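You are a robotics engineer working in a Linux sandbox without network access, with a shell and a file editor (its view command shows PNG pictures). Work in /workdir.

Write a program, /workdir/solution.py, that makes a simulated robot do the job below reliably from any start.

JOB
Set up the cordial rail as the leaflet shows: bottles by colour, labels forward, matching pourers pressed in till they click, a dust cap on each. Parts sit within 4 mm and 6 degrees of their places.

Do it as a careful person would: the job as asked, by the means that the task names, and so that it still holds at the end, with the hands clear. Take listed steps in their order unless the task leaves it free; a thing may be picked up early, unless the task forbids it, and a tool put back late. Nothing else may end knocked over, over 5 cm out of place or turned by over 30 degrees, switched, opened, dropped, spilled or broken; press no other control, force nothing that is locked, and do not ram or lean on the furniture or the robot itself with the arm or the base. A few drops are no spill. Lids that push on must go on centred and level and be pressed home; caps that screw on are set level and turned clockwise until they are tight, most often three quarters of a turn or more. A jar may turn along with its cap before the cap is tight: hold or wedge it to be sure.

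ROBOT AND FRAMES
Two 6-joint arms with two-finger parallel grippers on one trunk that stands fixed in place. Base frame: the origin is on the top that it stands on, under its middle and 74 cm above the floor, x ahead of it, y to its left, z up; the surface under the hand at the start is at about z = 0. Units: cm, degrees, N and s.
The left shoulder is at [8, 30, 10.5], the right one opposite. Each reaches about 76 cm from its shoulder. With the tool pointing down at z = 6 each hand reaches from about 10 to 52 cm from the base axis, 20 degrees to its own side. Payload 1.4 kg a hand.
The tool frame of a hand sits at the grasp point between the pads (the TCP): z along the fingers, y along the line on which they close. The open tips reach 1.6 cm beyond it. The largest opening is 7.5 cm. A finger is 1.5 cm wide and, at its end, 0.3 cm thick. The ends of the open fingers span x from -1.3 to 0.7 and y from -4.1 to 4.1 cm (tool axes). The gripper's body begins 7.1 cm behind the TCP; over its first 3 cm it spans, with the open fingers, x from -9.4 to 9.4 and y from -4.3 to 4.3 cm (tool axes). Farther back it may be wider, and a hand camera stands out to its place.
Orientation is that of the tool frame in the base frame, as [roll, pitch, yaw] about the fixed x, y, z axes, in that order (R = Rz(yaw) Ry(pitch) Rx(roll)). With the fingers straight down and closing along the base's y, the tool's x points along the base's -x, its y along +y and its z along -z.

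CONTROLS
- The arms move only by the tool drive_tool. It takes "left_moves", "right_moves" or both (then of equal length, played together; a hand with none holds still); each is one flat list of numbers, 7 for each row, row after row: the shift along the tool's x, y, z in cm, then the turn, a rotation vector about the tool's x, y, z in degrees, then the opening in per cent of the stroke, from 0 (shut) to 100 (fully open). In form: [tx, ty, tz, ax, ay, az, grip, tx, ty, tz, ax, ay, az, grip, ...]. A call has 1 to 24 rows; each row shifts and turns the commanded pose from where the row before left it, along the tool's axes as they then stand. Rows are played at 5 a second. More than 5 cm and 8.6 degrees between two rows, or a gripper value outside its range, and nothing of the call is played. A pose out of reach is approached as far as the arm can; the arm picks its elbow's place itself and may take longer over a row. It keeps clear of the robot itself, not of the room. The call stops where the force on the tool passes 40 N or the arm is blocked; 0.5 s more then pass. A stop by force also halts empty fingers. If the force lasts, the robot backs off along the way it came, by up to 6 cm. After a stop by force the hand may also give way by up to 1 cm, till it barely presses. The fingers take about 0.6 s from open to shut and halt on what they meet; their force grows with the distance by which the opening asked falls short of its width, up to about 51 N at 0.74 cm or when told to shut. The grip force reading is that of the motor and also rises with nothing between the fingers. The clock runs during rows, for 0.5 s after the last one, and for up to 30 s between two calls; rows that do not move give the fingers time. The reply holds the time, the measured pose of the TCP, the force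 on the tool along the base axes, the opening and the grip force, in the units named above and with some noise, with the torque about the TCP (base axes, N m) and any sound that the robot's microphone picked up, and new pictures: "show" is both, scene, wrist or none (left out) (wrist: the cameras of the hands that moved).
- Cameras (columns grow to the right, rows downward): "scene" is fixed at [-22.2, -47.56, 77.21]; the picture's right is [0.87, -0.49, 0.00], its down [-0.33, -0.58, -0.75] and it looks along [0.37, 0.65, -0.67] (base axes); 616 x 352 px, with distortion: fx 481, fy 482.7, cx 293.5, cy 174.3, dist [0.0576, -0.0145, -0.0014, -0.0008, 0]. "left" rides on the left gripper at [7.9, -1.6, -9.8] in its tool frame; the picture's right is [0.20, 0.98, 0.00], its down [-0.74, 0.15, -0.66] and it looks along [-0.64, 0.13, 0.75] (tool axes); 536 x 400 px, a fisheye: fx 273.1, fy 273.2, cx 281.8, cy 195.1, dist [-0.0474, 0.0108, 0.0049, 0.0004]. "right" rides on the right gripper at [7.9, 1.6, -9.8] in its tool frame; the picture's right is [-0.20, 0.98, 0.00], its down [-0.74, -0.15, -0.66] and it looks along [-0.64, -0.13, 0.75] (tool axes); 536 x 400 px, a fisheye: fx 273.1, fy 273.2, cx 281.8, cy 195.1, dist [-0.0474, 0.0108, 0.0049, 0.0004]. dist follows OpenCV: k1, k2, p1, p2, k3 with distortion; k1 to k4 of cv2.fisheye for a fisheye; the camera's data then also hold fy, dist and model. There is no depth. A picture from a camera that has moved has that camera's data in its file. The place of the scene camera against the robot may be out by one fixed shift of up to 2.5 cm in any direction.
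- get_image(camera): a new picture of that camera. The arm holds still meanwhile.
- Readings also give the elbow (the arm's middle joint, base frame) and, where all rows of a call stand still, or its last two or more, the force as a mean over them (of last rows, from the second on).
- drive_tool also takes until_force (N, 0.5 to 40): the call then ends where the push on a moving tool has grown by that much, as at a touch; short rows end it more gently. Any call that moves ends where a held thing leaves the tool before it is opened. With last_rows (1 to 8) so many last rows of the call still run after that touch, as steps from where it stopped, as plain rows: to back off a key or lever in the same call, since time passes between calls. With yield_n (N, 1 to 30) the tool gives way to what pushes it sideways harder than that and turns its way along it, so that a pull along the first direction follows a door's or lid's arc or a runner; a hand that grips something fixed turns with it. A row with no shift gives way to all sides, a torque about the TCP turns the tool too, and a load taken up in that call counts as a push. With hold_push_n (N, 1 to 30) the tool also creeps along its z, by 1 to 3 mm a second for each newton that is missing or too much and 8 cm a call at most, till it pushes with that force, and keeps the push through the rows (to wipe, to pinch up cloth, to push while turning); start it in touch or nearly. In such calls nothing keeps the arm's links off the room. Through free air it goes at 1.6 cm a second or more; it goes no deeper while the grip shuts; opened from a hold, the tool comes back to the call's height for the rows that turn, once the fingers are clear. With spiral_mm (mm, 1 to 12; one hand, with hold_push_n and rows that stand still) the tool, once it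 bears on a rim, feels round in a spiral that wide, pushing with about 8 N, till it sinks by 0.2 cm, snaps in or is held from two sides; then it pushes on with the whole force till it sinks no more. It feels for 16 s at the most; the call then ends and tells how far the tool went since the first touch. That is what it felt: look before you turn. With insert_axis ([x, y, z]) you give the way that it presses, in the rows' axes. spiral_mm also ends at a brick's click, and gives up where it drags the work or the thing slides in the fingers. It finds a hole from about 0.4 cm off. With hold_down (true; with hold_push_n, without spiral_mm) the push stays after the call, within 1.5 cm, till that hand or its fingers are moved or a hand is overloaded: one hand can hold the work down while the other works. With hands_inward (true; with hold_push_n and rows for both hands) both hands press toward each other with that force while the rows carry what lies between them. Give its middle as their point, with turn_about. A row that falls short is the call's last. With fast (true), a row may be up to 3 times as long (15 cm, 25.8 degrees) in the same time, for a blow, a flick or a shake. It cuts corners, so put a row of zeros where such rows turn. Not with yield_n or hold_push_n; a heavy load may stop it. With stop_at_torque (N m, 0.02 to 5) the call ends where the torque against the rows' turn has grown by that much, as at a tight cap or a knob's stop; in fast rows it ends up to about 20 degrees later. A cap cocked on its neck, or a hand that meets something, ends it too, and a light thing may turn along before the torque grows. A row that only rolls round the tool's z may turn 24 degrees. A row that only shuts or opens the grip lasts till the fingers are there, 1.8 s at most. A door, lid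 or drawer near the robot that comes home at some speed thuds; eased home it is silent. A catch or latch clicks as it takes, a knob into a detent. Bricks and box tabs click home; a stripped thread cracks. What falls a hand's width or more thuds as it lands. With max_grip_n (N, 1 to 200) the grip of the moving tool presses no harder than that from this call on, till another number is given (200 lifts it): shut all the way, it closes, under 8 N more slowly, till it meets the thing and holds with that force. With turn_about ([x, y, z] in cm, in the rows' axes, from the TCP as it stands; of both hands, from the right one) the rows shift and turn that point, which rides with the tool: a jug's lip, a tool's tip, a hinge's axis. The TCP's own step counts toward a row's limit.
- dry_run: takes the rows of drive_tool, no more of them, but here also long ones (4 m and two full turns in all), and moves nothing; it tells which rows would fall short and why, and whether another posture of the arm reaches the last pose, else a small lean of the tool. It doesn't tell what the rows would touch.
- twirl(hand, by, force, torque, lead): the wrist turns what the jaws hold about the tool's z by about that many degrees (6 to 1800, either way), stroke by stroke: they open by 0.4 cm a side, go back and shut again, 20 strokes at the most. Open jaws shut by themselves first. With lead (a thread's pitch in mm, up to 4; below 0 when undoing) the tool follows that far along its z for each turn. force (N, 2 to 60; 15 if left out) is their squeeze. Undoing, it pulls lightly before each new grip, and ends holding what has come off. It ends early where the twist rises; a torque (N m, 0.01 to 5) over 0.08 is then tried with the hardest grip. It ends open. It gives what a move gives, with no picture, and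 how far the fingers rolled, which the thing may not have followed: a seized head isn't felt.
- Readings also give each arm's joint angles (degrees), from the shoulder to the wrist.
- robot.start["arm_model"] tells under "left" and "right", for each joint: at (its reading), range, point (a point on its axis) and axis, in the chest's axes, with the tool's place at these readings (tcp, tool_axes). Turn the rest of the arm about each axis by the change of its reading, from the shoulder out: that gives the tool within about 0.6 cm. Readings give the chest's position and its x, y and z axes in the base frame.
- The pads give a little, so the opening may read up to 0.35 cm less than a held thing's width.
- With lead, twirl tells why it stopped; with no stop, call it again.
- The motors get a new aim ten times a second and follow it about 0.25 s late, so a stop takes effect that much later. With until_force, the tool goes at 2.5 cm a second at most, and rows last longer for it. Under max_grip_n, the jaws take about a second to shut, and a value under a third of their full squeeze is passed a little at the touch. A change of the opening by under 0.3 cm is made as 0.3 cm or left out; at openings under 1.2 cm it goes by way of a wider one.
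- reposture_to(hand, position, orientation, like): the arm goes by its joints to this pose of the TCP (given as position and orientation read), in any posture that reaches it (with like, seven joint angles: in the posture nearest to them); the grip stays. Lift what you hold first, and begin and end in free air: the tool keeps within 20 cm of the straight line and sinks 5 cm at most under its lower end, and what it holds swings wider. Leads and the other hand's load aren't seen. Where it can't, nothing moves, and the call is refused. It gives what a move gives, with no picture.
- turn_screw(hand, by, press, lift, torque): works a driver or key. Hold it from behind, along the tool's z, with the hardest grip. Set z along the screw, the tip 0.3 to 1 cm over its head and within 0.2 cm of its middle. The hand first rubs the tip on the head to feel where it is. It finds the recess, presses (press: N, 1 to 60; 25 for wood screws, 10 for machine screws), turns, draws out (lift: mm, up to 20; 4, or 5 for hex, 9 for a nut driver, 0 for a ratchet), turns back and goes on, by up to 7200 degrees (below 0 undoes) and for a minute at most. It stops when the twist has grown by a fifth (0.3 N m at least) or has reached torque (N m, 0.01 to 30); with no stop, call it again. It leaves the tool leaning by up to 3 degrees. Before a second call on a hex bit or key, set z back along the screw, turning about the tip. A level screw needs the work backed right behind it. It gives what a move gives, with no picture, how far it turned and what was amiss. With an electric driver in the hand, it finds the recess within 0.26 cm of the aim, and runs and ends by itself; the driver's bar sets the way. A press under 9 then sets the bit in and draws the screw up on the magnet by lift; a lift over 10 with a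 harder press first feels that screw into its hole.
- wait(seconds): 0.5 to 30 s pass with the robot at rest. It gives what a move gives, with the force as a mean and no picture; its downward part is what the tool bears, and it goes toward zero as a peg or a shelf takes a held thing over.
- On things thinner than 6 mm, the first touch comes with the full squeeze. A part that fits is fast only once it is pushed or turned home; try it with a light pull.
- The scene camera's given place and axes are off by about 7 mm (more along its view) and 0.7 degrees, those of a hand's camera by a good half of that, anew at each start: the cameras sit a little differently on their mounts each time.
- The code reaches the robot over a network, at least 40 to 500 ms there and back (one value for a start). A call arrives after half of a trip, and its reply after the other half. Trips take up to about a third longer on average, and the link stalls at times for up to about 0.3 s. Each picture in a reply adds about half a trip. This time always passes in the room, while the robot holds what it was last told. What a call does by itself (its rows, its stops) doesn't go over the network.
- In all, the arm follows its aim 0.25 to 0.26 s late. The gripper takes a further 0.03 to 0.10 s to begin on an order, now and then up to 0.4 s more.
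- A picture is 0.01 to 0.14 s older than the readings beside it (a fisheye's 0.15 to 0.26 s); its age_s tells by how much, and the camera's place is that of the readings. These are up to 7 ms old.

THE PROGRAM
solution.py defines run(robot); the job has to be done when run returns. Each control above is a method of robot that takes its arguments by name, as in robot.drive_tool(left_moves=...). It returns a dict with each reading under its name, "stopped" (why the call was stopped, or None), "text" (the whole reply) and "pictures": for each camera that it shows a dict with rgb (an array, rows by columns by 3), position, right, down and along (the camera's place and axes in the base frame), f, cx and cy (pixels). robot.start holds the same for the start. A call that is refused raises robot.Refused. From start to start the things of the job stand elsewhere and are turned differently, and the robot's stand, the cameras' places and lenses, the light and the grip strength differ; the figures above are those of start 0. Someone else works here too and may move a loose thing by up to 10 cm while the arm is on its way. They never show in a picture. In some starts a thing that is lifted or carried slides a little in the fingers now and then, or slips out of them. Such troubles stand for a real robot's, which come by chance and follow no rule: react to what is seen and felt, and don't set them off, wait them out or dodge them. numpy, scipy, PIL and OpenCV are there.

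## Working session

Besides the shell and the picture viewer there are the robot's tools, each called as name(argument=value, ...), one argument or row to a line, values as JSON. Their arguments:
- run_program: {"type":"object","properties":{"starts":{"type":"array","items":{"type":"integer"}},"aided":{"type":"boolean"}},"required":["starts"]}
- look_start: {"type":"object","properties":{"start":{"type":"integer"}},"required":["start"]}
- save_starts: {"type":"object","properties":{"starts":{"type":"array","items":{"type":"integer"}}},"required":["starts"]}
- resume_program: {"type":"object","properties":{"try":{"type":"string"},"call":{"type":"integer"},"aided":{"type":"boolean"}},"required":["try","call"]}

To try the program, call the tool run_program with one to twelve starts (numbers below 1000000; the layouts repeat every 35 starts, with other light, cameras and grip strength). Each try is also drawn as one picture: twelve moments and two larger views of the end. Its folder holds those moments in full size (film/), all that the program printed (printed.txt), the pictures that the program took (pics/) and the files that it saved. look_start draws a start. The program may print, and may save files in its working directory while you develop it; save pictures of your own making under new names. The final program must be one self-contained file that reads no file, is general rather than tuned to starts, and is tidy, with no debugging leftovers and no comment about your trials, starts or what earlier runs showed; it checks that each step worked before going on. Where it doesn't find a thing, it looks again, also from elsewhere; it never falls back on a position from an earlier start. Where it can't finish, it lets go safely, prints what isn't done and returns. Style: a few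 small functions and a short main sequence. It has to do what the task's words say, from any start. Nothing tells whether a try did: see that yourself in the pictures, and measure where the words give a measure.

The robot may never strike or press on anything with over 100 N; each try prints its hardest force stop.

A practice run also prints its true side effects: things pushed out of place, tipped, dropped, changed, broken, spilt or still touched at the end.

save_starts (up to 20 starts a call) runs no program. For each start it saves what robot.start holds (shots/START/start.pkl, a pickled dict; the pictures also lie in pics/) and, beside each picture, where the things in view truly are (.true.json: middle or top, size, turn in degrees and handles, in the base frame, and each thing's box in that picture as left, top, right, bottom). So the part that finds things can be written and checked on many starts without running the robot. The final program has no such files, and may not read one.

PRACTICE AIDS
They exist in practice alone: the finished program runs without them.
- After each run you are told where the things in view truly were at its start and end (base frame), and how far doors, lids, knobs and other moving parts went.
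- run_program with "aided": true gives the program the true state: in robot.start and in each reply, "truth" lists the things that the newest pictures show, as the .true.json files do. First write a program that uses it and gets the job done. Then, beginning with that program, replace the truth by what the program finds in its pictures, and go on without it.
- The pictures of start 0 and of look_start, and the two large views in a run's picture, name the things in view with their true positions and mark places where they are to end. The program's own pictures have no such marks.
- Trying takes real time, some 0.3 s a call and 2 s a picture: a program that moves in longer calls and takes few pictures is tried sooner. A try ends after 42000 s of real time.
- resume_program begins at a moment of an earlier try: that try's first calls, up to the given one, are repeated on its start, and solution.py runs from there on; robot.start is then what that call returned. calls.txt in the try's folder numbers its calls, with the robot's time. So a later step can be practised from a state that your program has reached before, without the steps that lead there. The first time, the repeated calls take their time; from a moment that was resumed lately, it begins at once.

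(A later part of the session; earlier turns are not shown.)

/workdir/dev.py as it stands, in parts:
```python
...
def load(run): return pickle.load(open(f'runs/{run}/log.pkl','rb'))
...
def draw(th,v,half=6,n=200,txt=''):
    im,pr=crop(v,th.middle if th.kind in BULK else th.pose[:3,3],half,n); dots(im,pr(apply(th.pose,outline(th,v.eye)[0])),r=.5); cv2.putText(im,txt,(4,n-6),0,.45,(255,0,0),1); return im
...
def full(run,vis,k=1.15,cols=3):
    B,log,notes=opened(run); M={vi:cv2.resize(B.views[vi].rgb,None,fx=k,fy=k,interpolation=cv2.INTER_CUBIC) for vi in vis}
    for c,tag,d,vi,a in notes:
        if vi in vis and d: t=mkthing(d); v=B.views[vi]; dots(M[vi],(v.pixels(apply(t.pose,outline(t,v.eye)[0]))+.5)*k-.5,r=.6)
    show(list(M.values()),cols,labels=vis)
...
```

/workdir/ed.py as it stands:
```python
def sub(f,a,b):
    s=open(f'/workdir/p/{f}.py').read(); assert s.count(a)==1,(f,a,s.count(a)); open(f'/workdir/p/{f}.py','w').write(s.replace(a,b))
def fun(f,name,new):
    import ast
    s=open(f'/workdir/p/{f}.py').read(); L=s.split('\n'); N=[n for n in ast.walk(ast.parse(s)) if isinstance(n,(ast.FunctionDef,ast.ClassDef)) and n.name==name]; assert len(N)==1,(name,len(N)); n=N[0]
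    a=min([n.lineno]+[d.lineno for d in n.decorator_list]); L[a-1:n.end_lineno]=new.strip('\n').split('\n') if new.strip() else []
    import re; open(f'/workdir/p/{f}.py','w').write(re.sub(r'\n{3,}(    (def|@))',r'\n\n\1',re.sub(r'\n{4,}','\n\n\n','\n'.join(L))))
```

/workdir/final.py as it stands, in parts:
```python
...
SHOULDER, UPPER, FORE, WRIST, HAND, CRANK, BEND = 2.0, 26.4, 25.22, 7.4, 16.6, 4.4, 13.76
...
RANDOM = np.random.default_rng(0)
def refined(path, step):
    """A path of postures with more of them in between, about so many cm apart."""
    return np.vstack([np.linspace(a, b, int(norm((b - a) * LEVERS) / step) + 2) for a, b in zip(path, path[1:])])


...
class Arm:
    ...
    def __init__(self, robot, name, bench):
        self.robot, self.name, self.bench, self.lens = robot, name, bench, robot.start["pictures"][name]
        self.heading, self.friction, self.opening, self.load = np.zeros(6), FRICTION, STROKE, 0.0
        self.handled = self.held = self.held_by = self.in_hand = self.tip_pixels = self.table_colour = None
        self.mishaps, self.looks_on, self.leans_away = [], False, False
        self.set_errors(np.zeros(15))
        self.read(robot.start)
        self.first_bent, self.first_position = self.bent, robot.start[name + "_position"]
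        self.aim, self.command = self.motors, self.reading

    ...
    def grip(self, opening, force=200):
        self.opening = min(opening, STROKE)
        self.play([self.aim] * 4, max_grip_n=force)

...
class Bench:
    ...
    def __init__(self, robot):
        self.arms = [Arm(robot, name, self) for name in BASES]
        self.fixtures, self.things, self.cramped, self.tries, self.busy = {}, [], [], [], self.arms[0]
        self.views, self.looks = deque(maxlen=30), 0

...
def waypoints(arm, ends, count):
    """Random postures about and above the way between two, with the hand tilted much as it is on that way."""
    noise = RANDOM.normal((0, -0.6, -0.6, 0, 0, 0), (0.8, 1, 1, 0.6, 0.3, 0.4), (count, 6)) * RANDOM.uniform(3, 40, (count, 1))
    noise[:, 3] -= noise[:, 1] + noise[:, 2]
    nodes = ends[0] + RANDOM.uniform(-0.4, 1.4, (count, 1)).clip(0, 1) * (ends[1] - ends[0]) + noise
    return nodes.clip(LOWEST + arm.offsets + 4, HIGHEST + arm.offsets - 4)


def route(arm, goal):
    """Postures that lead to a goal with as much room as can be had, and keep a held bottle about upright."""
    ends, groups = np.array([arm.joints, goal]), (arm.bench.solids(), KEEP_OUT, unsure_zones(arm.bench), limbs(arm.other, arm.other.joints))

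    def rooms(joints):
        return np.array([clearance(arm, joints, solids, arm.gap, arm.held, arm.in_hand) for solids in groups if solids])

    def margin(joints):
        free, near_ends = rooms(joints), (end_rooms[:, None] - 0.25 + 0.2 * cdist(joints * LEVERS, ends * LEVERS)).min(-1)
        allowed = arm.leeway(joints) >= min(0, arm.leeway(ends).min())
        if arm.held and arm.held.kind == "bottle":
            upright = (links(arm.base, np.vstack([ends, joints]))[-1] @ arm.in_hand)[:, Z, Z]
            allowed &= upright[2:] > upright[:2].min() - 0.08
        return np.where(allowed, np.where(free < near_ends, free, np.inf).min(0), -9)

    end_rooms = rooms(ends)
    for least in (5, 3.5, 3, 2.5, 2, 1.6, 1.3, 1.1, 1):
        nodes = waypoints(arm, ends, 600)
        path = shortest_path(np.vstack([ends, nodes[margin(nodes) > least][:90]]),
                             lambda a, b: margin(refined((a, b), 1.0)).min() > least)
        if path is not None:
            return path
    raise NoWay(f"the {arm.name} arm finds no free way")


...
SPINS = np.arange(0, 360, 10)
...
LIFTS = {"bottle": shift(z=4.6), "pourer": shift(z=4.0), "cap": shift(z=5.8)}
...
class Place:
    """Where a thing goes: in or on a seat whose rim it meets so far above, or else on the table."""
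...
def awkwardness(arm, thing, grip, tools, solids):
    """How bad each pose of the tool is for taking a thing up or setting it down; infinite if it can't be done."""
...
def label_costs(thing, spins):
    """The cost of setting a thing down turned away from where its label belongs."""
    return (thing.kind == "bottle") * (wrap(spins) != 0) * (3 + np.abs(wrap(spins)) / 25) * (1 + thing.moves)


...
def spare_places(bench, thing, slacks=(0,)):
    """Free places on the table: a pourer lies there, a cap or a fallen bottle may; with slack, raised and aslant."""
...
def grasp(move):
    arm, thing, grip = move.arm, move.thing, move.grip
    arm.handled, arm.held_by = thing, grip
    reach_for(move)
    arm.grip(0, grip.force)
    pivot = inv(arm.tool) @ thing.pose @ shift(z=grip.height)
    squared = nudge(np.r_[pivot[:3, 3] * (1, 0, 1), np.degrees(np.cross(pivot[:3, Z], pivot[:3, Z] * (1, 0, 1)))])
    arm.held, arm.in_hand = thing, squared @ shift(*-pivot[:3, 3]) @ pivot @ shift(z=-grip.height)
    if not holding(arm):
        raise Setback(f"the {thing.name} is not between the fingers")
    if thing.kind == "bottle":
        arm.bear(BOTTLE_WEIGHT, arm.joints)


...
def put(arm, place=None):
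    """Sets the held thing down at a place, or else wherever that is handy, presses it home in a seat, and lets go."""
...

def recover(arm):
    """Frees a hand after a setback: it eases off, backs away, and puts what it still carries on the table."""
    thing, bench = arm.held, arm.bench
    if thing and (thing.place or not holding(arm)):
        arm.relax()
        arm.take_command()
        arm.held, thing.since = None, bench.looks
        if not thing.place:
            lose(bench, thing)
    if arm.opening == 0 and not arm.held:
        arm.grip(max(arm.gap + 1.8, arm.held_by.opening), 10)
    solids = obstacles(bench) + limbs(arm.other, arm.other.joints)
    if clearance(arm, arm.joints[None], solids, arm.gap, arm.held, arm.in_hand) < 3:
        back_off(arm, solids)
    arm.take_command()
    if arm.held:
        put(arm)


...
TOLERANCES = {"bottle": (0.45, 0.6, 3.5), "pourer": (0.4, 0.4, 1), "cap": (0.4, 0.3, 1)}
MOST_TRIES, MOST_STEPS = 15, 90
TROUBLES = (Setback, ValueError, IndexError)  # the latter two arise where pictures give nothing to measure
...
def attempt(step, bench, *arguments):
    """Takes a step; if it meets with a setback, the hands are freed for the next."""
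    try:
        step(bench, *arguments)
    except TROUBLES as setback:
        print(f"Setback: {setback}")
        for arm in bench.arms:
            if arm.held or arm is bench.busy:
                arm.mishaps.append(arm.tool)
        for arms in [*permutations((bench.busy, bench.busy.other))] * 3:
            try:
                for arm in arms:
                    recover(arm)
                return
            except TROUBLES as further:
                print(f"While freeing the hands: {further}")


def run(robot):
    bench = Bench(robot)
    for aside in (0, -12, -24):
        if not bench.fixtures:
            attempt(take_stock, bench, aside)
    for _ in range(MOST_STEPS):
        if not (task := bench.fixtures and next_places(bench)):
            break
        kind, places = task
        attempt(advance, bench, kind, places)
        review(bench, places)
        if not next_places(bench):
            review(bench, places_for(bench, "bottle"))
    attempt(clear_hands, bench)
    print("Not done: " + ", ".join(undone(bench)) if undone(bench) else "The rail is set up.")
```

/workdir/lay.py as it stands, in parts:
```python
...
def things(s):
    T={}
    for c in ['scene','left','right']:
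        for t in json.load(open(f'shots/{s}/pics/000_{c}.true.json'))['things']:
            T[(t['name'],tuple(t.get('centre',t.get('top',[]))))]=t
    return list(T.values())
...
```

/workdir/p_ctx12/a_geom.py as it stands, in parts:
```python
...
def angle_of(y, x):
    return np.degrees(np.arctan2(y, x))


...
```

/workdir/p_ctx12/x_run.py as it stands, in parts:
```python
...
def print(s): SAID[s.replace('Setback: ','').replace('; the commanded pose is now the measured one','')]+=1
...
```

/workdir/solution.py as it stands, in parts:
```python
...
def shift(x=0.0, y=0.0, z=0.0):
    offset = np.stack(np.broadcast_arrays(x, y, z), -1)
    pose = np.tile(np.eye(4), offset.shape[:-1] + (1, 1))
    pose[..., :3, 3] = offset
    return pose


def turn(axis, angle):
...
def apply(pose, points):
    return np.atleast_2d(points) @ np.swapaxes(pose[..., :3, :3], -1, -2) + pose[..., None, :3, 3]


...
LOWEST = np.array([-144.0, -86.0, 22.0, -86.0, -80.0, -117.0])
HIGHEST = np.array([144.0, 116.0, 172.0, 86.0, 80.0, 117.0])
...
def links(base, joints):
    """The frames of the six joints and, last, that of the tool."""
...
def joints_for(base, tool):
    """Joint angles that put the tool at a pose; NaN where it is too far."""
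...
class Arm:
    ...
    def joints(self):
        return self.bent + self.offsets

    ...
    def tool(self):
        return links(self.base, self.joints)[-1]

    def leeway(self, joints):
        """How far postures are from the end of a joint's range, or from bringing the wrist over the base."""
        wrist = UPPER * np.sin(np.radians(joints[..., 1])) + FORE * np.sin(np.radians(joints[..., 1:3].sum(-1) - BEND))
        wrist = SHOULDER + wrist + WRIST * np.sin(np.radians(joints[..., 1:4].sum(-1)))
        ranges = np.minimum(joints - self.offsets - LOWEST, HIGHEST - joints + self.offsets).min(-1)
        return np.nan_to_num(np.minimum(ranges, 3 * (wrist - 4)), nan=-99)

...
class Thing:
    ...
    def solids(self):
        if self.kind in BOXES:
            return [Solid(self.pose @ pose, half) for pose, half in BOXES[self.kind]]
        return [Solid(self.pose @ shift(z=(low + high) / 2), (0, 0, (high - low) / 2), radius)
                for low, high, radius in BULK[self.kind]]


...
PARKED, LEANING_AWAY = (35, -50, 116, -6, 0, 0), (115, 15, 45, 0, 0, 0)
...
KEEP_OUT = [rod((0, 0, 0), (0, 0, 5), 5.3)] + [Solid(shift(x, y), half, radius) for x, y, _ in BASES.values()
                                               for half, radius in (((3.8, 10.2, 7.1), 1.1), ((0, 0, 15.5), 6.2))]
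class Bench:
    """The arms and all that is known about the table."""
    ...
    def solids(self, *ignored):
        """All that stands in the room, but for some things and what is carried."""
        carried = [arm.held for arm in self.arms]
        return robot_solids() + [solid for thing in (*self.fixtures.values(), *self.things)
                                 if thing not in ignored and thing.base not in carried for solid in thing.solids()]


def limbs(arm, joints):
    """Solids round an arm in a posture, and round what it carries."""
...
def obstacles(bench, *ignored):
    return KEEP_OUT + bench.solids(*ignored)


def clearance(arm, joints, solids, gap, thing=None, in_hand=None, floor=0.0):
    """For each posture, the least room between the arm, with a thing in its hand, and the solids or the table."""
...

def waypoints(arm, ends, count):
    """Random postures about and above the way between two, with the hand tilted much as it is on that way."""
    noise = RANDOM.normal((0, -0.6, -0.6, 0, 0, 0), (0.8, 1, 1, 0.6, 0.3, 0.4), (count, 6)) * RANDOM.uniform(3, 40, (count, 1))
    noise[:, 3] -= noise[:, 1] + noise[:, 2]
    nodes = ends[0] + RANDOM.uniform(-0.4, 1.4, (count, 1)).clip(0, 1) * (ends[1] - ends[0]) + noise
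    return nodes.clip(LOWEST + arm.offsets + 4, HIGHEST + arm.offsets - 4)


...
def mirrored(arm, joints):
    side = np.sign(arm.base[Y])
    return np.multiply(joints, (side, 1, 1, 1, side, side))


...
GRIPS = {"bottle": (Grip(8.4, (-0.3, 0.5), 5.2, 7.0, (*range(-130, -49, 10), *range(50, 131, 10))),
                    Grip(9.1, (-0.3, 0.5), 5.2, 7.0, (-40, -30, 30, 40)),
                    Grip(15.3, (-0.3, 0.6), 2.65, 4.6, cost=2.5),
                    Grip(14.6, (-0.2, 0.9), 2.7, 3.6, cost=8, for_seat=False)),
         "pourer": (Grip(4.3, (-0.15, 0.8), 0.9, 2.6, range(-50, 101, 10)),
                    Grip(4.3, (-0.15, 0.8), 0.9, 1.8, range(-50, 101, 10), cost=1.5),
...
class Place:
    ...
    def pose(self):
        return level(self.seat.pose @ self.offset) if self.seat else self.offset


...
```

View /workdir/tmp/m.png

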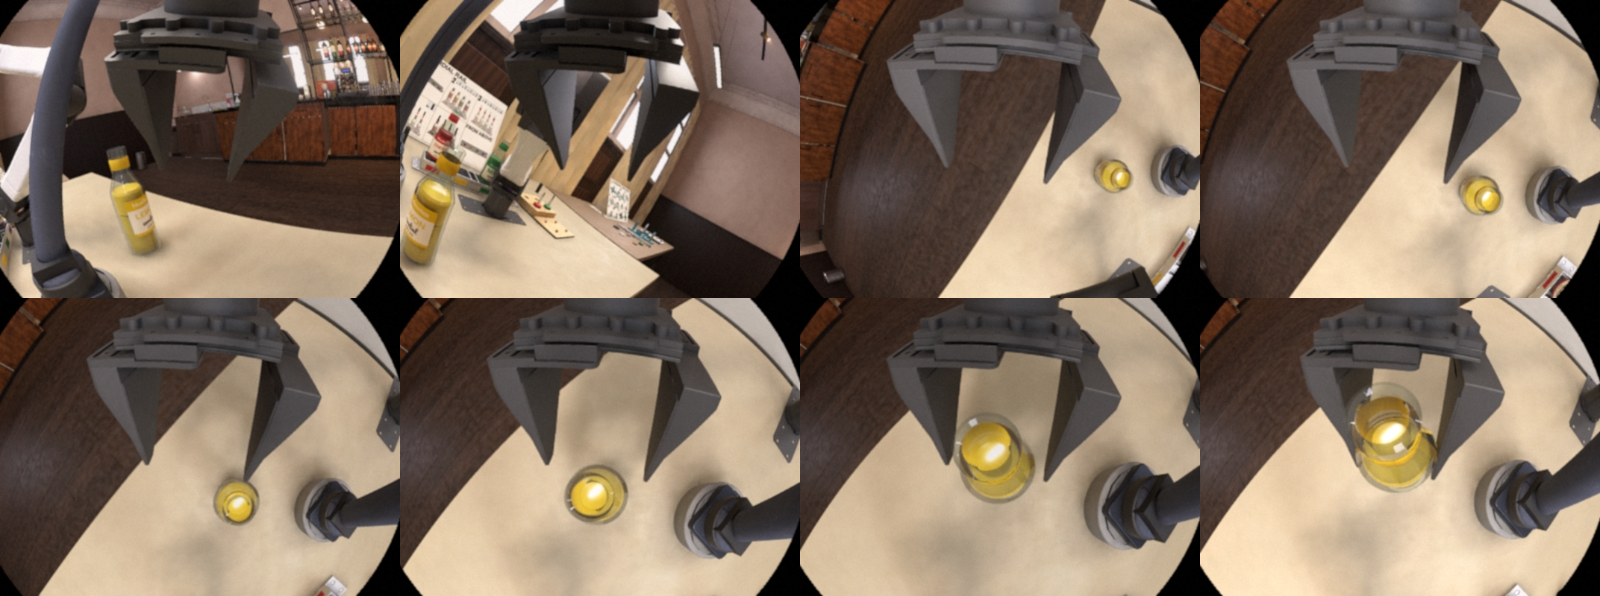

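```bash
cd /workdir && sed -n 1208,1446p solution.py; sed -n 555,616p solution.py
```

```text
SPINS = np.arange(0, 360, 10)


@dataclass
class Grip:
    """How a thing is held: a height on its axis meets a point (x, z) of the pads."""
    height: float
    pad: tuple
    width: float
    opening: float
    leans: tuple = range(-130, 131, 10)  # of the tool off the thing's axis, about its own y or x
    about: int = Y
    force: float = 40.0
    cost: float = 0.0
    for_seat: bool = True
    skew: float = 0.0                    # of the open fingers about the tool's z; they turn the thing as they shut
    aside: float = 0.0                   # of the open fingers along the tool's y; they centre the thing as they shut
    brush: float = 0.0                   # how much nearer than usual they may come to other things

    def holds(self):
        """Poses of the tool in the thing's frame, by their lean and their spin about its axis."""
        leans = turn(self.about, 180 - np.array(self.leans))[:, None] @ turn(Z, self.skew)
        return turn(Z, SPINS) @ shift(z=self.height) @ leans @ shift(-self.pad[0], self.aside, -self.pad[1])


GRIPS = {"bottle": (Grip(8.4, (-0.3, 0.5), 5.2, 7.0, (*range(-130, -49, 10), *range(50, 131, 10))),
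                    Grip(9.1, (-0.3, 0.5), 5.2, 7.0, (-40, -30, 30, 40)),
                    Grip(15.3, (-0.3, 0.6), 2.65, 4.6, cost=2.5),
                    Grip(14.6, (-0.2, 0.9), 2.7, 3.6, cost=8, for_seat=False)),
         "pourer": (Grip(4.3, (-0.15, 0.8), 0.9, 2.6, range(-50, 101, 10)),
                    Grip(4.3, (-0.15, 0.8), 0.9, 1.8, range(-50, 101, 10), cost=1.5),
                    Grip(6.0, (-0.15, 0.9), 0.7, 1.7, range(-100, 121, 10), cost=3),
                    Grip(2.5, (-0.2, 0.8), 2.9, 4.5, for_seat=False),
                    Grip(1.0, (-0.15, 0.8), 1.7, 3.2, range(-220, -89, 10), cost=1, for_seat=False)),
         "cap": (Grip(3.7, (-0.15, 1.05), 1.7, 3.6, force=4),
                 Grip(4.2, (-0.15, 1.05), 1.7, 2.7, force=4, cost=1.5),
                 Grip(1.3, (-0.15, 1.05), 1.7, 3.0, force=4, cost=1.5, for_seat=False),
                 Grip(2.6, (-0.1, 1.2), 5.2, 6.6, (-90, 90), about=X, force=4, cost=2, for_seat=False))}
SEAT_GRIPS = {"bottle": Grip(14.8, (-0.2, 0.8), 2.7, 4.6, range(40, 111, 10)),
              "pourer": Grip(4.2, (-0.15, 0.8), 0.9, 2.6, range(-50, 101, 10)),
              "cap": Grip(3.2, (-0.2, 0.6), 1.7, 3.6, force=22)}
# How far above its seat a thing starts to bind, and how hard it is pressed home.
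BINDS, PRESS_FORCES = {"bottle": 0.0, "pourer": 0.3, "cap": 1.0}, {"pourer": 33, "cap": 27}
LIFTS = {"bottle": shift(z=4.6), "pourer": shift(z=4.0), "cap": shift(z=5.8)}
BACK, BOTTLE_WEIGHT = shift(z=-5), 3.4


@dataclass
class Place:
    """Where a thing goes: in or on a seat whose rim it meets so far above, or else on the table."""
    offset: np.ndarray = field(compare=False)
    seat: Thing = None
    entry: float = field(default=0.0, compare=False)
    colour: int = DARK
    cost: float = 0.0

    @property
    def pose(self):
        return level(self.seat.pose @ self.offset) if self.seat else self.offset


@dataclass
class Move:
    cost: float
    arm: Arm
    thing: Thing
    grip: Grip
    hold: np.ndarray
    place: Place = None


def awkwardness(arm, thing, grip, tools, solids):
    """How bad each pose of the tool is for taking a thing up or setting it down; infinite if it can't be done."""
    lifts = grip not in SEAT_GRIPS.values()
    there, back, above = (joints_for(arm.base, stage) for stage in (tools, tools @ BACK, LIFTS[thing.kind] @ tools if lifts else tools))
    leeway = np.min([arm.leeway(joints) for joints in (there, back, above)], 0)
    room = np.where((leeway > 0) & (np.abs(tools[..., Z, Y]) < 0.52) & (np.abs(there - back).max(-1) < 40), 9.0, -9)
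    way_in = [(there + part * (back - there), grip.opening, 0.3 * part) for part in (0, 1, 0.3, 0.6)]
    for joints, gap, spare in way_in + lifts * [(above, grip.width, 0.3)]:
        free = room > 0.15
        room[free] = np.minimum(room[free], clearance(arm, joints[free], solids, gap, floor=grip.brush - 0.6) + grip.brush - spare)
    cost = (1 + room / 2) / room ** 2 + (30 + 5 * leeway) / leeway ** 2
    cost += 4 * tools[..., Z, Y] ** 2 + (there[..., 4] / 70) ** 2 + (there[..., 5] / 150) ** 2
    for mishap in arm.mishaps:
        cost += 2.5 * np.exp(-(((tools - mishap) / (0.6, 0.6, 0.6, 10)) ** 2).sum((-1, -2)))
    return np.where(room > 0.15, cost, np.inf)


def hold_costs(bench, thing, pose, solids, seated=False, grips=None):
    """The cost of holding a thing at a pose, by arm, by grip and lean, and by spin."""
    def costs(arm, grip):
        tools, leans = pose @ grip.holds(), np.array(grip.leans)[:, None]
        cost = awkwardness(arm, thing, grip, tools, solids) + ((np.abs(leans) - 30) / 80) ** 2 + grip.cost / 2
        if thing.kind == "bottle":
            cost += ((np.abs(leans) - 30) / 46) ** 2 + (grip.height - 8.4) * norm(pose[:2, Z]) ** 2
        if seated:
            next_to_none = np.convolve(np.isinf(cost).all(1), (1, 0, 1))[1:-1, None]  # a thing may settle at another lean
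            cost += 3 * thing.moves * next_to_none
            cost += np.where(grip.for_seat & (0 <= leans) & (leans <= 110), strain(arm, thing, tools).clip(0, 10) / 5, np.inf)
        return cost

    return np.array([np.vstack([costs(arm, grip) for grip in grips or GRIPS[thing.kind]]) for arm in bench.arms])


def label_costs(thing, spins):
    """The cost of setting a thing down turned away from where its label belongs."""
    return (thing.kind == "bottle") * (wrap(spins) != 0) * (3 + np.abs(wrap(spins)) / 25) * (1 + thing.moves)


def label_unseen(thing):
    """For each spin of a hold, whether the hand's camera would see no edge of the thing's label."""
    return (thing.kind == "bottle") * (np.abs(np.abs(wrap(SPINS + 180)) - LABEL_HALF) > 45)


def spare_places(bench, thing, slacks=(0,)):
    """Free places on the table: a pourer lies there, a cap or a fallen bottle may; with slack, raised and aslant."""
    radius, solids = max(part[2] for part in BULK[thing.kind]), obstacles(bench, thing)
    may_lie = {"bottle": 0.5 * (not thing.upright), "pourer": 1, "cap": 0.5}[thing.kind]
    for x, y, yaw, slant, chance in RANDOM.uniform((8, -1, 0, -1, 0), (55, 1, 360, 1, 1), (1500, 5)):
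        point, slack = np.array([x, 35 * (y + y ** 3), 1]), RANDOM.choice(slacks)
        if (inland := from_edge(bench.fixtures["rail"], point)) > 8 and (room := min(solid.distance(point) for solid in solids)) > 6.5:
            pose, cost = shift(*point[:2], slack) @ turn(Z, yaw), 8 * slack + 2 * abs(y) + 20 / room + 30 / inland
            lying = turn(Y, 90 + 65 * slant * min(slack, 1)) @ shift(z=-thing.length / 2)
            if chance > may_lie:
                yield Place(pose, cost=cost)
            elif room > thing.length / 2 + 2:
                yield Place(pose @ shift(z=radius + abs(lying[Z, 3])) @ lying, cost=cost + 15 * (thing.kind == "bottle"))


def cheapest(bench, thing, grips, costs, place=None):
    arm, row, spin = np.unravel_index(np.argmin(costs), np.shape(costs))
    grip, holds = [(grip, holds) for grip in grips for holds in grip.holds()][row]
    return Move(np.min(costs), bench.arms[arm], thing, grip, holds[spin], place)


def makeshifts(thing):
    """Further grips for a light or lying thing that is hard to get at, cheapest first: off centre, askew, brushing past things."""
    for cost, skew, brush in ((2, 0, 0), (7, 20, 0), (9, 0, 0.3), (13, 40, 0), (20, 0, 0.7), (25, 20, 0.7)):
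        if not (thing.upright and (skew or thing.kind == "bottle")):
            yield cost, [replace(grip, cost=grip.cost + 2 * cost, opening=grip.opening + skew / 45, brush=brush, skew=side * skew,
                                 aside=0 if skew else side * min(0.6, (grip.opening - grip.width) / 2 - 0.15))
                         for grip, side in product(GRIPS[thing.kind], (-1, 1))]


def plan_take(bench, thing, solids):
    best = cheapest(bench, thing, GRIPS[thing.kind], hold_costs(bench, thing, thing.pose, solids))
    for cost, grips in makeshifts(thing):
        if best.cost > cost + 5:
            makeshift = cheapest(bench, thing, grips, hold_costs(bench, thing, thing.pose, solids, grips=grips))
            best = min(best, makeshift, key=lambda move: move.cost)
    return best


def plan_move(bench, thing, place, detours=False):
    """The next move of a thing: to its place, or to a spare one where it can be taken anew."""
    solids = obstacles(bench, thing)
    take, give = hold_costs(bench, thing, thing.pose, solids), hold_costs(bench, thing, place.pose, solids, seated=True)
    onward = label_unseen(thing) + (give[..., None, :] + label_costs(thing, SPINS - SPINS[:, None])).min(-1)
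    best = cheapest(bench, thing, GRIPS[thing.kind], take + onward, place)
    if not detours:
        return best
    for count, spare in enumerate(spare_places(bench, thing) if best.cost > take.min() + give.min() + 5 else ()):
        if count > (30 if best.cost < 25 else 90):
            break
        rest = hold_costs(bench, thing, spare.pose, solids)
        leave = rest if thing.kind == "bottle" else rest.min(-1, keepdims=True)
        detour = cheapest(bench, thing, GRIPS[thing.kind], take + leave + (rest + onward).min() + spare.cost + 3 * thing.moves, spare)
        best = min(best, detour, key=lambda move: move.cost)
    anyhow = plan_take(bench, thing, solids)
    return best if best.cost <= anyhow.cost + give.min() + 15 * bench.tries.count(place) else anyhow


def plan_clearing(bench, thing):
    """The move that takes away a loose thing which leaves no good hold on this one, if there is such a thing."""
    hemmed_in = plan_take(bench, thing, obstacles(bench, thing)).cost
    for other in bench.things if hemmed_in > 8 else ():
        if not other.place:
            move = plan_take(bench, other, obstacles(bench, other))
            if move.cost + plan_take(bench, thing, obstacles(bench, thing, other)).cost + 4 < hemmed_in:
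                return move
    return None


def plugged_bottles(places):
    """The solids of bottles with their pourers in these places."""
    return [solid for place, (kind, z) in product(places, (("bottle", 0), ("pourer", PLUG_HEIGHT)))
            for solid in Thing(kind, place.pose @ shift(z=z)).solids()]


def cramped(bench, pockets):
    """The colours of the pockets where no hand could put a cap on once all bottles have their pourers."""
    solids = obstacles(bench) + plugged_bottles(pockets)
    caps = [Thing("cap", pocket.pose @ shift(z=PLUG_HEIGHT + CAP_HEIGHT), pocket.colour) for pocket in pockets]
    return [cap.colour for cap in caps if hold_costs(bench, cap, cap.pose, solids, seated=True).min() > 25]


def boxed_in(bench, places):
    """A pourer or cap that would be hard to get at once bottles stand in these places, if there is one."""
    small = [thing for thing in bench.things if thing.kind != "bottle" and not thing.place]
    solids = obstacles(bench, *(thing for thing in bench.things if not thing.place))
    later = solids + plugged_bottles(places)
    for thing in small:
        if thing.tries < 3 and plan_take(bench, thing, later).cost >= max(8, plan_take(bench, thing, solids).cost + 4):
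            return thing
    return None


def crowding(bench, kind, places):
    """How hard each of the places would be to get at with the others filled."""
    def cost(one):
        others = [solid for other in stand_ins if other is not one for solid in other.solids()]
        return -2 * np.log(np.exp(-hold_costs(bench, one, one.pose, solids + others, seated=True) / 2).sum() + 1e-6)

    solids = obstacles(bench, *(thing for thing in bench.things if thing.place in places))
    stand_ins = [Thing(kind, place.pose) for place in places]
    return [cost(one) for one in stand_ins]


def strain(arm, thing, tools):
    """How hard it is on the soft joints to press a thing home with the tool at each pose; at 10 they near their limit."""
    joints = joints_for(arm.base, tools)
    bend = np.nan_to_num(spring(joints - arm.offsets, -PRESS_FORCES.get(thing.kind, 0)))
    return ((bend / 10) ** 4).sum(-1) + (2 - arm.leeway(joints + bend)).clip(0) * 3


def plan_in_seat(bench, thing):
    """The hold for pressing or turning a thing where it sits."""
    grip = SEAT_GRIPS[thing.kind]
    tools, blind = level(thing.pose) @ grip.holds(), np.array(grip.leans)[:, None] < 0
    costs = [awkwardness(arm, thing, grip, tools, obstacles(bench, thing)) + strain(arm, thing, tools) + 9 * blind for arm in bench.arms]
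    return cheapest(bench, thing, [grip], np.add(costs, label_unseen(thing)), thing.place)


# ---------------------------------------------------------------- taking, giving and pressing

PROBES = ((0, 0), (0, 0), (0, -0.25), (0, 0.25), (0.25, 0), (-0.25, 0))
IN_HAND = (0.4, 0.05, 0.4, 1, 3, 1)
LOOSE = {kind: (1, 1, 0.5, tilt, tilt, 5) for kind, tilt in zip(BULK, (0.8, 2.5, 3))}
         "pourer": ((PAINT, ((2, 0), (2, 1.45), (3, 1.45), (3, 0))), (DARK, ((0, 0), (0, 0.72), (0.4, 0.83), (2.3, 0.83)))),
         "cap": ((DARK, ((0, 0), (0, 0.9), (4.9, 0.9), (5.2, 0.6), (5.2, 0))),)}
LABEL_RADIUS, LABEL_HALF, LABEL_HEIGHTS = 2.63, 69.5, np.linspace(4, 7.8, 12)
BOXES = {"rail": [(shift(z=1.75), (3.2, 15.95, 1.75)), (shift(z=0.25), (3.2, 18.2, 0.25)), (shift(48), (10, 150, 150))],
         "holder": [(shift(5.25, 0, 1.5), (5.75, 6, 1.5)), (shift(), (11, 6, 0.3))]
         + [(shift(x, y), (0.35, 0.35, 1.7)) for x, y in product((-3.4, -8.5), (-3, 3))],
         "leaflet": [(turn(Y, 31) @ shift(2, 0, 15.5), (2.3, 21.7, 16)), (shift(15, 0, 8), (6, 21.7, 8))]}
POCKETS, POCKET_HALF, POCKET_FLOOR, RAIL_HEIGHT = (12.6, 4.2, -4.2, -12.6), 2.8, 0.5, 3.5
TAGS = shift(-3.15, np.array(POCKETS), 1.9) @ turn(Y, -90)
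PLUG_HEIGHT, CAP_HEIGHT = 14.5, 3.2
HOLES, BLOCK_HEIGHT, PLATE_HEIGHT = tuple(product((2.5, 8.0), (-3, 3))), 3.0, 0.8


@dataclass(eq=False)
class Thing:
    kind: str
    pose: np.ndarray
    colour: int = DARK
    tags: tuple = ()        # the colours of a rail's pockets
    since: int = 0          # the first picture that shows it where it is now
    moves: int = 0
    tries: int = 0
    unsure: bool = False
    place: "Place" = None   # the seat that it was put in
    clicked: bool = False
    done: bool = False

    @property
    def name(self):
        return self.kind if self.colour == DARK else f"{COLOURS[self.colour]} {self.kind}"

    @property
    def length(self):
        return BULK[self.kind][-1][1] if self.kind in BULK else 6.0

    @property
    def middle(self):
        return self.axis(0.5)[0]

    @property
    def base(self):
        """The bottle that it sits on, or else itself."""
        return self.place.seat.base if self.place and self.kind != "bottle" else self

    @property
    def upright(self):
        return self.pose[Z, Z] > 0.9

    def axis(self, shares):
        """The points on its axis at these shares of its length."""
        return apply(self.pose, np.outer(shares, self.length * UP))

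    def balls(self):
        return np.array([(0, 0, z, radius) for low, high, radius in BULK[self.kind]
                         for z in np.linspace(max(low, 0.7 * radius), max(high - 0.7 * radius, low), int((high - low) / radius) + 1)])

    def solids(self):
        if self.kind in BOXES:
            return [Solid(self.pose @ pose, half) for pose, half in BOXES[self.kind]]
        return [Solid(self.pose @ shift(z=(low + high) / 2), (0, 0, (high - low) / 2), radius)
                for low, high, radius in BULK[self.kind]]
```

```bash
cd /workdir && cp -r p p_ctx12 && cat > t140.py <<'E'
import sys,time,pickle,glob,json,importlib
import numpy as np
S=importlib.import_module(sys.argv[1] if len(sys.argv)>1 else 'final_052'); globals().update({k:v for k,v in vars(S).items() if not k.startswith('__')})
np.set_printoptions(precision=1,suppress=True,linewidth=200)
def scene():
    R=type('R',(),{'start':pickle.load(open(sorted(glob.glob('shots/*/start.pkl'))[0],'rb'))})()
    b=Bench(R); L,Rr=b.arms
    b.fixtures={'rail':Thing('rail',shift(16,-25)),'leaflet':Thing('leaflet',shift(34,-16.1)),'holder':Thing('holder',shift(9.6,-51.6)@turn(Z,11))}
    b.things=[Thing('bottle',shift(16,y,.5),c) for y,c in((-12.3,0),(-29.2,2),(-37.4,3))]+[Thing('bottle',shift(-13.2,-8,4.6),1),Thing('cap',shift(24.8,-2.6))]
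    d=json.load(open('runs/055_start1048/pics/1041_left.json')); C=np.eye(4); C[:3,:3]=np.array([d['right'],d['down'],d['along']]).T; C[:3,3]=d['position']
    L.motors=joints_for(L.base,C@inv(L.mount)); Rr.motors=mirrored(Rr,PARKED).astype(float); L.gap=5.2
    L.held=b.things[3]; L.held_by=GRIPS['bottle'][1]
    L.held.pose=shift(*apply(L.tool,(-0.3,0,0.5))[0]-(0,0,9.1)); L.in_hand=inv(L.tool)@L.held.pose
    return b
if __name__=='__main__':
    b=scene(); L,Rr=b.arms
    print('joints',L.joints,'tool z',L.tool[:3,Z],'bottle',L.held.pose[:3,3],'leeway',L.leeway(L.joints))
    for n,g in(('solids',b.solids()),('keep',KEEP_OUT),('other',limbs(Rr,Rr.joints))): print(n,clearance(L,L.joints[None],g,L.gap,L.held,L.in_hand))
    rng=np.random.default_rng(0); J=rng.uniform(LOWEST,HIGHEST,(60000,6))
    up=(links(L.base,J)[-1]@L.in_hand)[:,Z,Z]; J=J[(up>.92)&(L.leeway(J)>0)]; print(len(J))
    for sw in range(-140,-70,8):
        J[:,0]=sw; r=clearance(L,J,obstacles(b),L.gap,L.held,L.in_hand); print(sw,(r>1).mean().round(3),(r>3).mean().round(3),r.max().round(1),J[r.argmax()],np.median(J[r>1],0) if (r>1).any() else '')
E
OMP_NUM_THREADS=1 timeout 200 python3 t140.py; grep -n "^PARKED\|^LEANING\|TROUBLES =" solution.py; grep -n "note(\|state(" p/[f-i]*.py | cut -c1-150
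```

```text
joints [-133.2   27.3   78.    69.9  -29.3  102.6] tool z [ 0.3 -0.4 -0.9] bottle [-14.   -8.7   3.9] leeway 10.834569181523847
solids [2.7]
keep [3.2]
other [3.2]
1959
-140 0.045 0.029 8.2 [-140.   -15.7  120.2   82.5   43.4  -52.7] [-140.     7.4   98.    72.8   29.6  -80.3]
-132 0.037 0.01 6.6 [-132.   -32.1  128.    62.4   36.6 -110.8] [-132.     3.7  105.1   72.1   31.2  -83.9]
-124 0.012 0.003 5.0 [-124.   -28.6  120.6   81.8   33.5  -97.2] [-124.   -24.8  125.3   77.9   34.9  -76.6]
-116 0.007 0.003 4.0 [-116.   -28.6  120.6   81.8   33.5  -97.2] [-116.   -30.   127.9   75.4   31.5  -88. ]
-108 0.008 0.003 4.2 [-108.   -28.6  120.6   81.8   33.5  -97.2] [-108.   -30.   127.9   71.7   28.5  -76. ]
-100 0.013 0.005 5.3 [-100.   -28.6  120.6   81.8   33.5  -97.2] [-100.   -24.3  121.2   77.9   22.8  -65.9]
-92 0.026 0.01 7.2 [-92.  -26.1 109.1  70.7 -24.8 112.7] [-92.  -14.7 118.   76.3 -18.1  67. ]
-84 0.026 0.012 9.2 [-84.    2.4  83.8  79.4 -45.7  88.7] [-84.  -10.1 115.4  77.9 -18.3  61. ]
-76 0.033 0.016 9.8 [-76.    2.4  83.8  79.4 -45.7  88.7] [-76.   -2.1 111.5  77.  -19.7  69.9]
992:PARKED, LEANING_AWAY = (35, -50, 116, -6, 0, 0), (115, 15, 45, 0, 0, 0)
1681:TROUBLES = (Setback, ValueError, IndexError)  # the latter two arise where pictures give nothing to measure
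p/h_handle.py:20:    note("refit", thing, view, share, likeness(thing, [view], solids))
p/h_handle.py:44:        note("slid", replace(arm.held, pose=pose), views[-1], shares)
p/h_handle.py:47:        note("held" if view is views[-1] else "side", replace(arm.held, pose=pose @ oval), view, shares, arm.gap)
p/h_handle.py:81:    note("gripped", thing, None, arm.gap)
p/h_handle.py:169:    note("down", arm.held, None, off, arm.lead)
p/h_handle.py:183:    note("press", thing, None, arm.load, thing.clicked, off, arm.aim - arm.motors, arm.gap)
p/i_main.py:88:        note("examine", found[0] if found else thing, views[-1], len(found))
p/i_main.py:115:    note("inspect", seated, views[-1], share, np.array(misfit(seated)), wrap(angle_of(seated.pose[Y, X], seated.pose[X, X]) + 90))
p/i_main.py:159:        note("move", move.thing, None, move.cost, move.arm.name, "h%g/s%g/a%.1f/b%g" % (move.grip.height, move.grip.skew, move.grip.as
p/i_main.py:190:        note("move", move.thing, None, move.cost, move.arm.name, "h%g/s%g/a%.1f/b%g" % (move.grip.height, move.grip.skew, move.grip.as
p/i_main.py:232:        note("setback", None, None, str(setback))
p/i_main.py:257:        state(bench, task[0])
```

```bash
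cd /workdir && python3 - <<'E'
from ed import *
sub('f_move','''def route(arm, goal):''','''def swivels(arm, ends, count):
    """Random postures between two, with the wrist drawn in and the hand only turned about the vertical."""
    swings = RANDOM.uniform(ends[:, 0].min() - 10, ends[:, 0].max() + 10, count)
    tools = links(np.zeros(3), ends * (0, 1, 1, 1, 1, 1))[-1][RANDOM.integers(2, size=count)]
    wrists = apply(tools, (-CRANK, 0, -HAND))[:, 0]
    drawn = shift(RANDOM.uniform(4, wrists[:, X].max() + 4, count), 0, wrists[:, Z] + RANDOM.uniform(-2, 18, count))
    hands = turn(Z, RANDOM.uniform(-180, 180, count)) @ shift(*-wrists.T) @ tools
    nodes = joints_for(np.zeros(3), turn(Z, swings) @ drawn @ hands)
    return np.vstack([ends, nodes[arm.leeway(nodes) > 4]])


def route(arm, goal):''')
sub('f_move','''    for least in (5, 3.5, 3, 2.5, 2, 1.6, 1.3, 1.1, 1):
        nodes = waypoints(arm, ends, 600)
''','''    for draw, least in (*product([waypoints], (5, 3.5, 3, 2.5, 2, 1.6, 1.3, 1.1, 1)), *product([swivels], (3, 2.5, 2, 1.6, 1.3, 1))):
        nodes = draw(arm, ends, 600)
''')
sub('b_arm','self.handled = self.held = self.held_by = self.in_hand = self.tip_pixels','self.handled = self.held = self.held_by = self.in_hand = self.taken_from = self.tip_pixels')
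sub('h_handle','''    arm.grip(0, grip.force)
''','''    arm.taken_from = thing.place or Place(thing.pose)
    arm.grip(0, grip.force)
''')
sub('h_handle','''def recover(arm):
    """Frees a hand after a setback: it eases off, backs away, and puts what it still carries on the table."""''','''def recover(arm, put_back):
    """Frees a hand after a setback: it eases off, backs away, and puts what it still carries on the table or back where it was."""''')
sub('h_handle','''    if arm.held:
        put(arm)
''','''    if arm.held:
        put(arm, arm.taken_from if put_back else None)
''')
sub('i_main','''        for arms in [*permutations((bench.busy, bench.busy.other))] * 3:''','''        for count, arms in enumerate([*permutations((bench.busy, bench.busy.other))] * 3):''')
sub('i_main','''                    recover(arm)
''','''                    recover(arm, put_back=count > 3)
''')
sub('i_main','''                print(f"While freeing the hands: {further}")
''','''                print(f"While freeing the hands: {further}")
        bench.jams += 1
''')
sub('i_main','''        if not (task := bench.fixtures''','''        if bench.jams >= MOST_JAMS or not (task := bench.fixtures''')
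sub('i_main','MOST_TRIES, MOST_STEPS = 15, 90','MOST_TRIES, MOST_JAMS, MOST_STEPS = 15, 5, 90')
sub('f_move','self.views, self.looks = deque(maxlen=30), 0','self.views, self.looks, self.jams = deque(maxlen=30), 0, 0')
E
python3 fin.py; diff final_052.py final.py | grep -c '^[<>]'; cp final_052.py solution.py
cat > t141.py <<'E'
import sys; from t140 import *
b=scene(); L,Rr=b.arms
def goal(places):
    thing=L.held; tools=np.array([p.pose@turn(Z,SPINS)@inv(L.in_hand) for p in places])
    c=awkwardness(L,thing,L.held_by,tools,obstacles(b))+[[p.cost] for p in places]+(label_costs(thing,SPINS) if len(places)>1 else 0)
    i=np.unravel_index(c.argmin(),c.shape); return c.min(),joints_for(L.base,LIFTS['bottle']@tools[i])
w,s=S.waypoints,S.swivels; N=[]
def sw(*a): r=s(*a); N.append(len(r)); return r
S.swivels=sw
if len(sys.argv)>2: S.waypoints=lambda arm,ends,n: ends; S.RANDOM.uniform(size=int(sys.argv[2]))
for k in range(5):
    c,g=goal(list(spare_places(b,L.held)) if k else [Place(shift(16,-20.8,.5))]); t=time.time(); N.clear()
    if c==np.inf: print('no goal'); continue
    try:
        p=route(L,g); P=refined(np.vstack([L.joints,p]),.5)
        print('goal',g,'ok',len(p),N,'room',clearance(L,P[20:-20],obstacles(b),L.gap,L.held,L.in_hand).min().round(1),'tilt',np.degrees(np.arccos((links(L.base,P)[-1]@L.in_hand)[:,Z,Z].min())).round(),round(time.time()-t),'s',flush=True)
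    except NoWay: print('goal',g,'FAIL',N,round(time.time()-t),'s',flush=True)
E
export OMP_NUM_THREADS=1; (timeout 100 python3 t141.py final > tmp/a.txt 2>&1 &) ; timeout 100 python3 t141.py final 3; echo; cat tmp/a.txt
```

```text
1937 lines; longest 140
35
no goal
goal [-35.6  -6.3 116.5  72.2  29.6 -82.3] FAIL [38, 34, 36, 52, 38, 26] 2 s
goal [-41.9  -3.  113.4  69.6  29.6 -87. ] FAIL [39, 36, 42, 38, 40, 38] 2 s
goal [ -17.3  -23.   128.9   66.2   28.6 -103.3] FAIL [43, 35, 34, 39, 40, 31] 2 s
goal [-41.6  -5.1 115.4  69.2  29.6 -88. ] FAIL [34, 36, 32, 33, 36, 39] 2 s
```

```bash
cd /workdir && pkill -f t141; cat tmp/a.txt; python3 - <<'E'
from ed import *
sub('f_move','def waypoints(arm, ends, count):','def waypoints(arm, ends, count=600):')
sub('f_move','def swivels(arm, ends, count):','def swivels(arm, ends, count=20000):')
sub('f_move','draw(arm, ends, 600)','draw(arm, ends)')
sub('f_move','    return np.vstack([ends, nodes[arm.leeway(nodes) > 4]])','    return np.vstack([nodes[arm.leeway(nodes) > 2][:600], ends])')
E
python3 fin.py; cp final_052.py solution.py; export OMP_NUM_THREADS=1; (timeout 100 python3 t141.py final 7 > tmp/a.txt 2>&1 &) ; timeout 100 python3 t141.py final 3; echo; cat tmp/a.txt
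```

```text
no goal
goal [-43.5  -8.  117.9  69.8  29.6 -87.7] FAIL [36, 34, 40, 42, 23, 34] 15 s
1937 lines; longest 140
no goal

no goal
Traceback (most recent call last):
  File "/workdir/t141.py", line 15, in <module>
    p=route(L,g); P=refined(np.vstack([L.joints,p]),.5)
  File "/workdir/final.py", line 1084, in route
    nodes = draw(arm, ends)
TypeError: <lambda>() missing 1 required positional argument: 'n'
Traceback (most recent call last):
  File "/workdir/t141.py", line 15, in <module>
    p=route(L,g); P=refined(np.vstack([L.joints,p]),.5)
  File "/workdir/final.py", line 1084, in route
    nodes = draw(arm, ends)
TypeError: <lambda>() missing 1 required positional argument: 'n'
```

```bash
cd /workdir && sed -i 's/lambda arm,ends,n:/lambda arm,ends:/' t141.py; export OMP_NUM_THREADS=1; timeout 100 python3 t141.py final 7 > tmp/a.txt 2>&1 & timeout 100 python3 t141.py final 3; wait; echo; cat /workdir/tmp/a.txt
```

```text
no goal
goal [-35.6  -6.3 116.5  72.2  29.6 -82.3] FAIL [602, 602, 602, 602, 602, 602] 9 s
goal [-43.2  -8.5 118.4  64.6  29.2 -98.1] FAIL [602, 602, 602, 602, 602, 602] 8 s
goal [-42.1 -13.6 122.4  70.3  29.6 -88.9] FAIL [602, 602, 602, 602, 602, 602] 6 s
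goal [-32.8  -8.7 118.5  70.1  29.6 -87.1] FAIL [602, 602, 602, 602, 602, 602] 6 s

no goal
goal [-47.9  -6.2 116.4  66.7  29.5 -93.4] FAIL [602, 602, 602, 602, 602, 602] 9 s
goal [-32.2  -7.8 117.8  74.2  29.4 -78.5] FAIL [602, 602, 602, 602, 602, 602] 8 s
goal [-45.1  -1.7 112.3  65.1  29.4 -95.8] FAIL [602, 602, 602, 602, 602, 602] 8 s
goal [ -46.4  -11.7  121.1   63.3   28.8 -101.9] FAIL [602, 602, 602, 602, 602, 602] 8 s
```

```bash
cd /workdir && cat > t142.py <<'E'
import sys; from t140 import *
from scipy import ndimage
b=scene(); L,Rr=b.arms; goal=np.array([-35.6,-6.3,116.5,72.2,29.6,-82.3]); ends=np.array([L.joints,goal])
T=links(np.zeros(3),ends*(0,1,1,1,1,1))[-1]; W=apply(T,(-CRANK,0,-HAND))[:,0]; print('wrists',W); D=T[1]@inv(T[0]); gy=angle_of(D[1,0],D[0,0]); print('yaw',gy)
ax=[np.arange(-143,-25,5.),np.arange(5,42,2.),np.arange(14,44,2.),np.arange(-260,261,10.)]
G=np.stack(np.meshgrid(*ax,indexing='ij'),-1); F=G.reshape(-1,4)
J=joints_for(np.zeros(3),turn(Z,F[:,0])@shift(F[:,1],0,F[:,2])@turn(Z,F[:,3])@shift(*-W[0])@T[0]); ok=L.leeway(J)>0; print(ok.sum())
O=ok.reshape(G.shape[:-1])[10]
for k,y in enumerate(ax[3]):
    if O[...,k].any(): print(y,'max z by radius',[int(ax[2][np.where(O[i,:,k])[0].max()]) if O[i,:,k].any() else 0 for i in range(0,len(ax[1]),2)])
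R=np.full(len(F),-9.); R[ok]=clearance(L,J[ok],obstacles(b)+limbs(Rr,Rr.joints),L.gap,L.held,L.in_hand); R=R.reshape(G.shape[:-1])
ix=lambda v:tuple(np.abs(a-x).argmin() for a,x in zip(ax,v))
s=ix((ends[0,0],W[0,0],W[0,2],0))
for yy in (gy,gy-360*np.sign(gy)):
    g=ix((ends[1,0],W[1,0],W[1,2],yy)); print(R[s],R[g])
    for th in(3,2.5,2,1.5,1,.5,0,-1,-3):
        lab=ndimage.label(R>th)[0]
        if lab[s] and lab[s]==lab[g]: print(yy,'connected at',th); break
E
OMP_NUM_THREADS=1 timeout 200 python3 t142.py final
```

```text
wrists [[39.9  0.  15.4]
 [23.9  0.  16. ]]
yaw -175.70698975354088
28296
-210.0 max z by radius [0, 0, 0, 14, 14, 14, 14, 0, 0, 0]
-200.0 max z by radius [0, 0, 0, 14, 16, 16, 16, 14, 14, 0]
-190.0 max z by radius [0, 0, 14, 16, 18, 18, 18, 16, 16, 14]
-180.0 max z by radius [0, 14, 16, 18, 20, 20, 20, 20, 18, 16]
-170.0 max z by radius [0, 16, 18, 20, 22, 22, 22, 22, 20, 18]
-160.0 max z by radius [14, 18, 22, 24, 24, 26, 26, 24, 24, 22]
-150.0 max z by radius [16, 20, 24, 26, 26, 28, 28, 26, 26, 24]
-10.0 max z by radius [14, 20, 22, 24, 26, 26, 26, 26, 24, 22]
0.0 max z by radius [0, 18, 20, 22, 24, 24, 24, 24, 22, 20]
10.0 max z by radius [0, 14, 18, 20, 22, 22, 22, 22, 20, 18]
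20.0 max z by radius [0, 0, 16, 18, 18, 20, 20, 18, 18, 16]
30.0 max z by radius [0, 0, 14, 16, 16, 18, 18, 16, 14, 0]
40.0 max z by radius [0, 0, 0, 14, 16, 16, 14, 14, 0, 0]
50.0 max z by radius [0, 0, 0, 0, 14, 14, 14, 0, 0, 0]
150.0 max z by radius [0, 0, 0, 14, 14, 14, 14, 0, 0, 0]
160.0 max z by radius [0, 0, 0, 14, 16, 16, 16, 14, 14, 0]
170.0 max z by radius [0, 0, 14, 16, 18, 18, 18, 16, 16, 14]
180.0 max z by radius [0, 14, 16, 18, 20, 20, 20, 20, 18, 16]
190.0 max z by radius [0, 16, 18, 20, 22, 22, 22, 22, 20, 18]
200.0 max z by radius [14, 18, 22, 24, 24, 26, 26, 24, 24, 22]
210.0 max z by radius [16, 20, 24, 26, 26, 28, 28, 26, 26, 24]
2.612133501234699 3.7827059924446966
2.612133501234699 3.7827059924447037
```

```bash
cd /workdir && sed -i 's/^    i=np.unravel_index/    c=c+np.nan_to_num(np.abs(joints_for(L.base,tools)-L.joints)[...,5])\/8; i=np.unravel_index/' t141.py; export OMP_NUM_THREADS=1; timeout 70 python3 t141.py final > tmp/a.txt 2>&1 & timeout 70 python3 t141.py final 3; wait; echo; cat /workdir/tmp/a.txt
```

```text
no goal
goal [-39.3   7.1 103.1  63.9 -29.1 105. ] FAIL [602, 602, 602, 602, 602, 602] 9 s
goal [-73.5   2.  108.5  67.4 -29.6  97.3] FAIL [602, 602, 602, 602, 602, 602] 9 s
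goal [-76.5  -1.8 112.3  66.7 -29.5  98.6] FAIL [602, 602, 602, 602, 602, 602] 10 s
goal [-49.7  -9.6 119.3  68.7 -29.6  96.2] FAIL [602, 602, 602, 602, 602, 602] 6 s

no goal
goal [-81.   -6.5 116.7  64.6 -29.2 103.5] FAIL [602, 602, 602, 602, 602, 602] 24 s
goal [-67.6 -16.4 124.5  67.4 -29.3 102.1] FAIL [602, 602, 602, 602, 602, 602] 23 s
```

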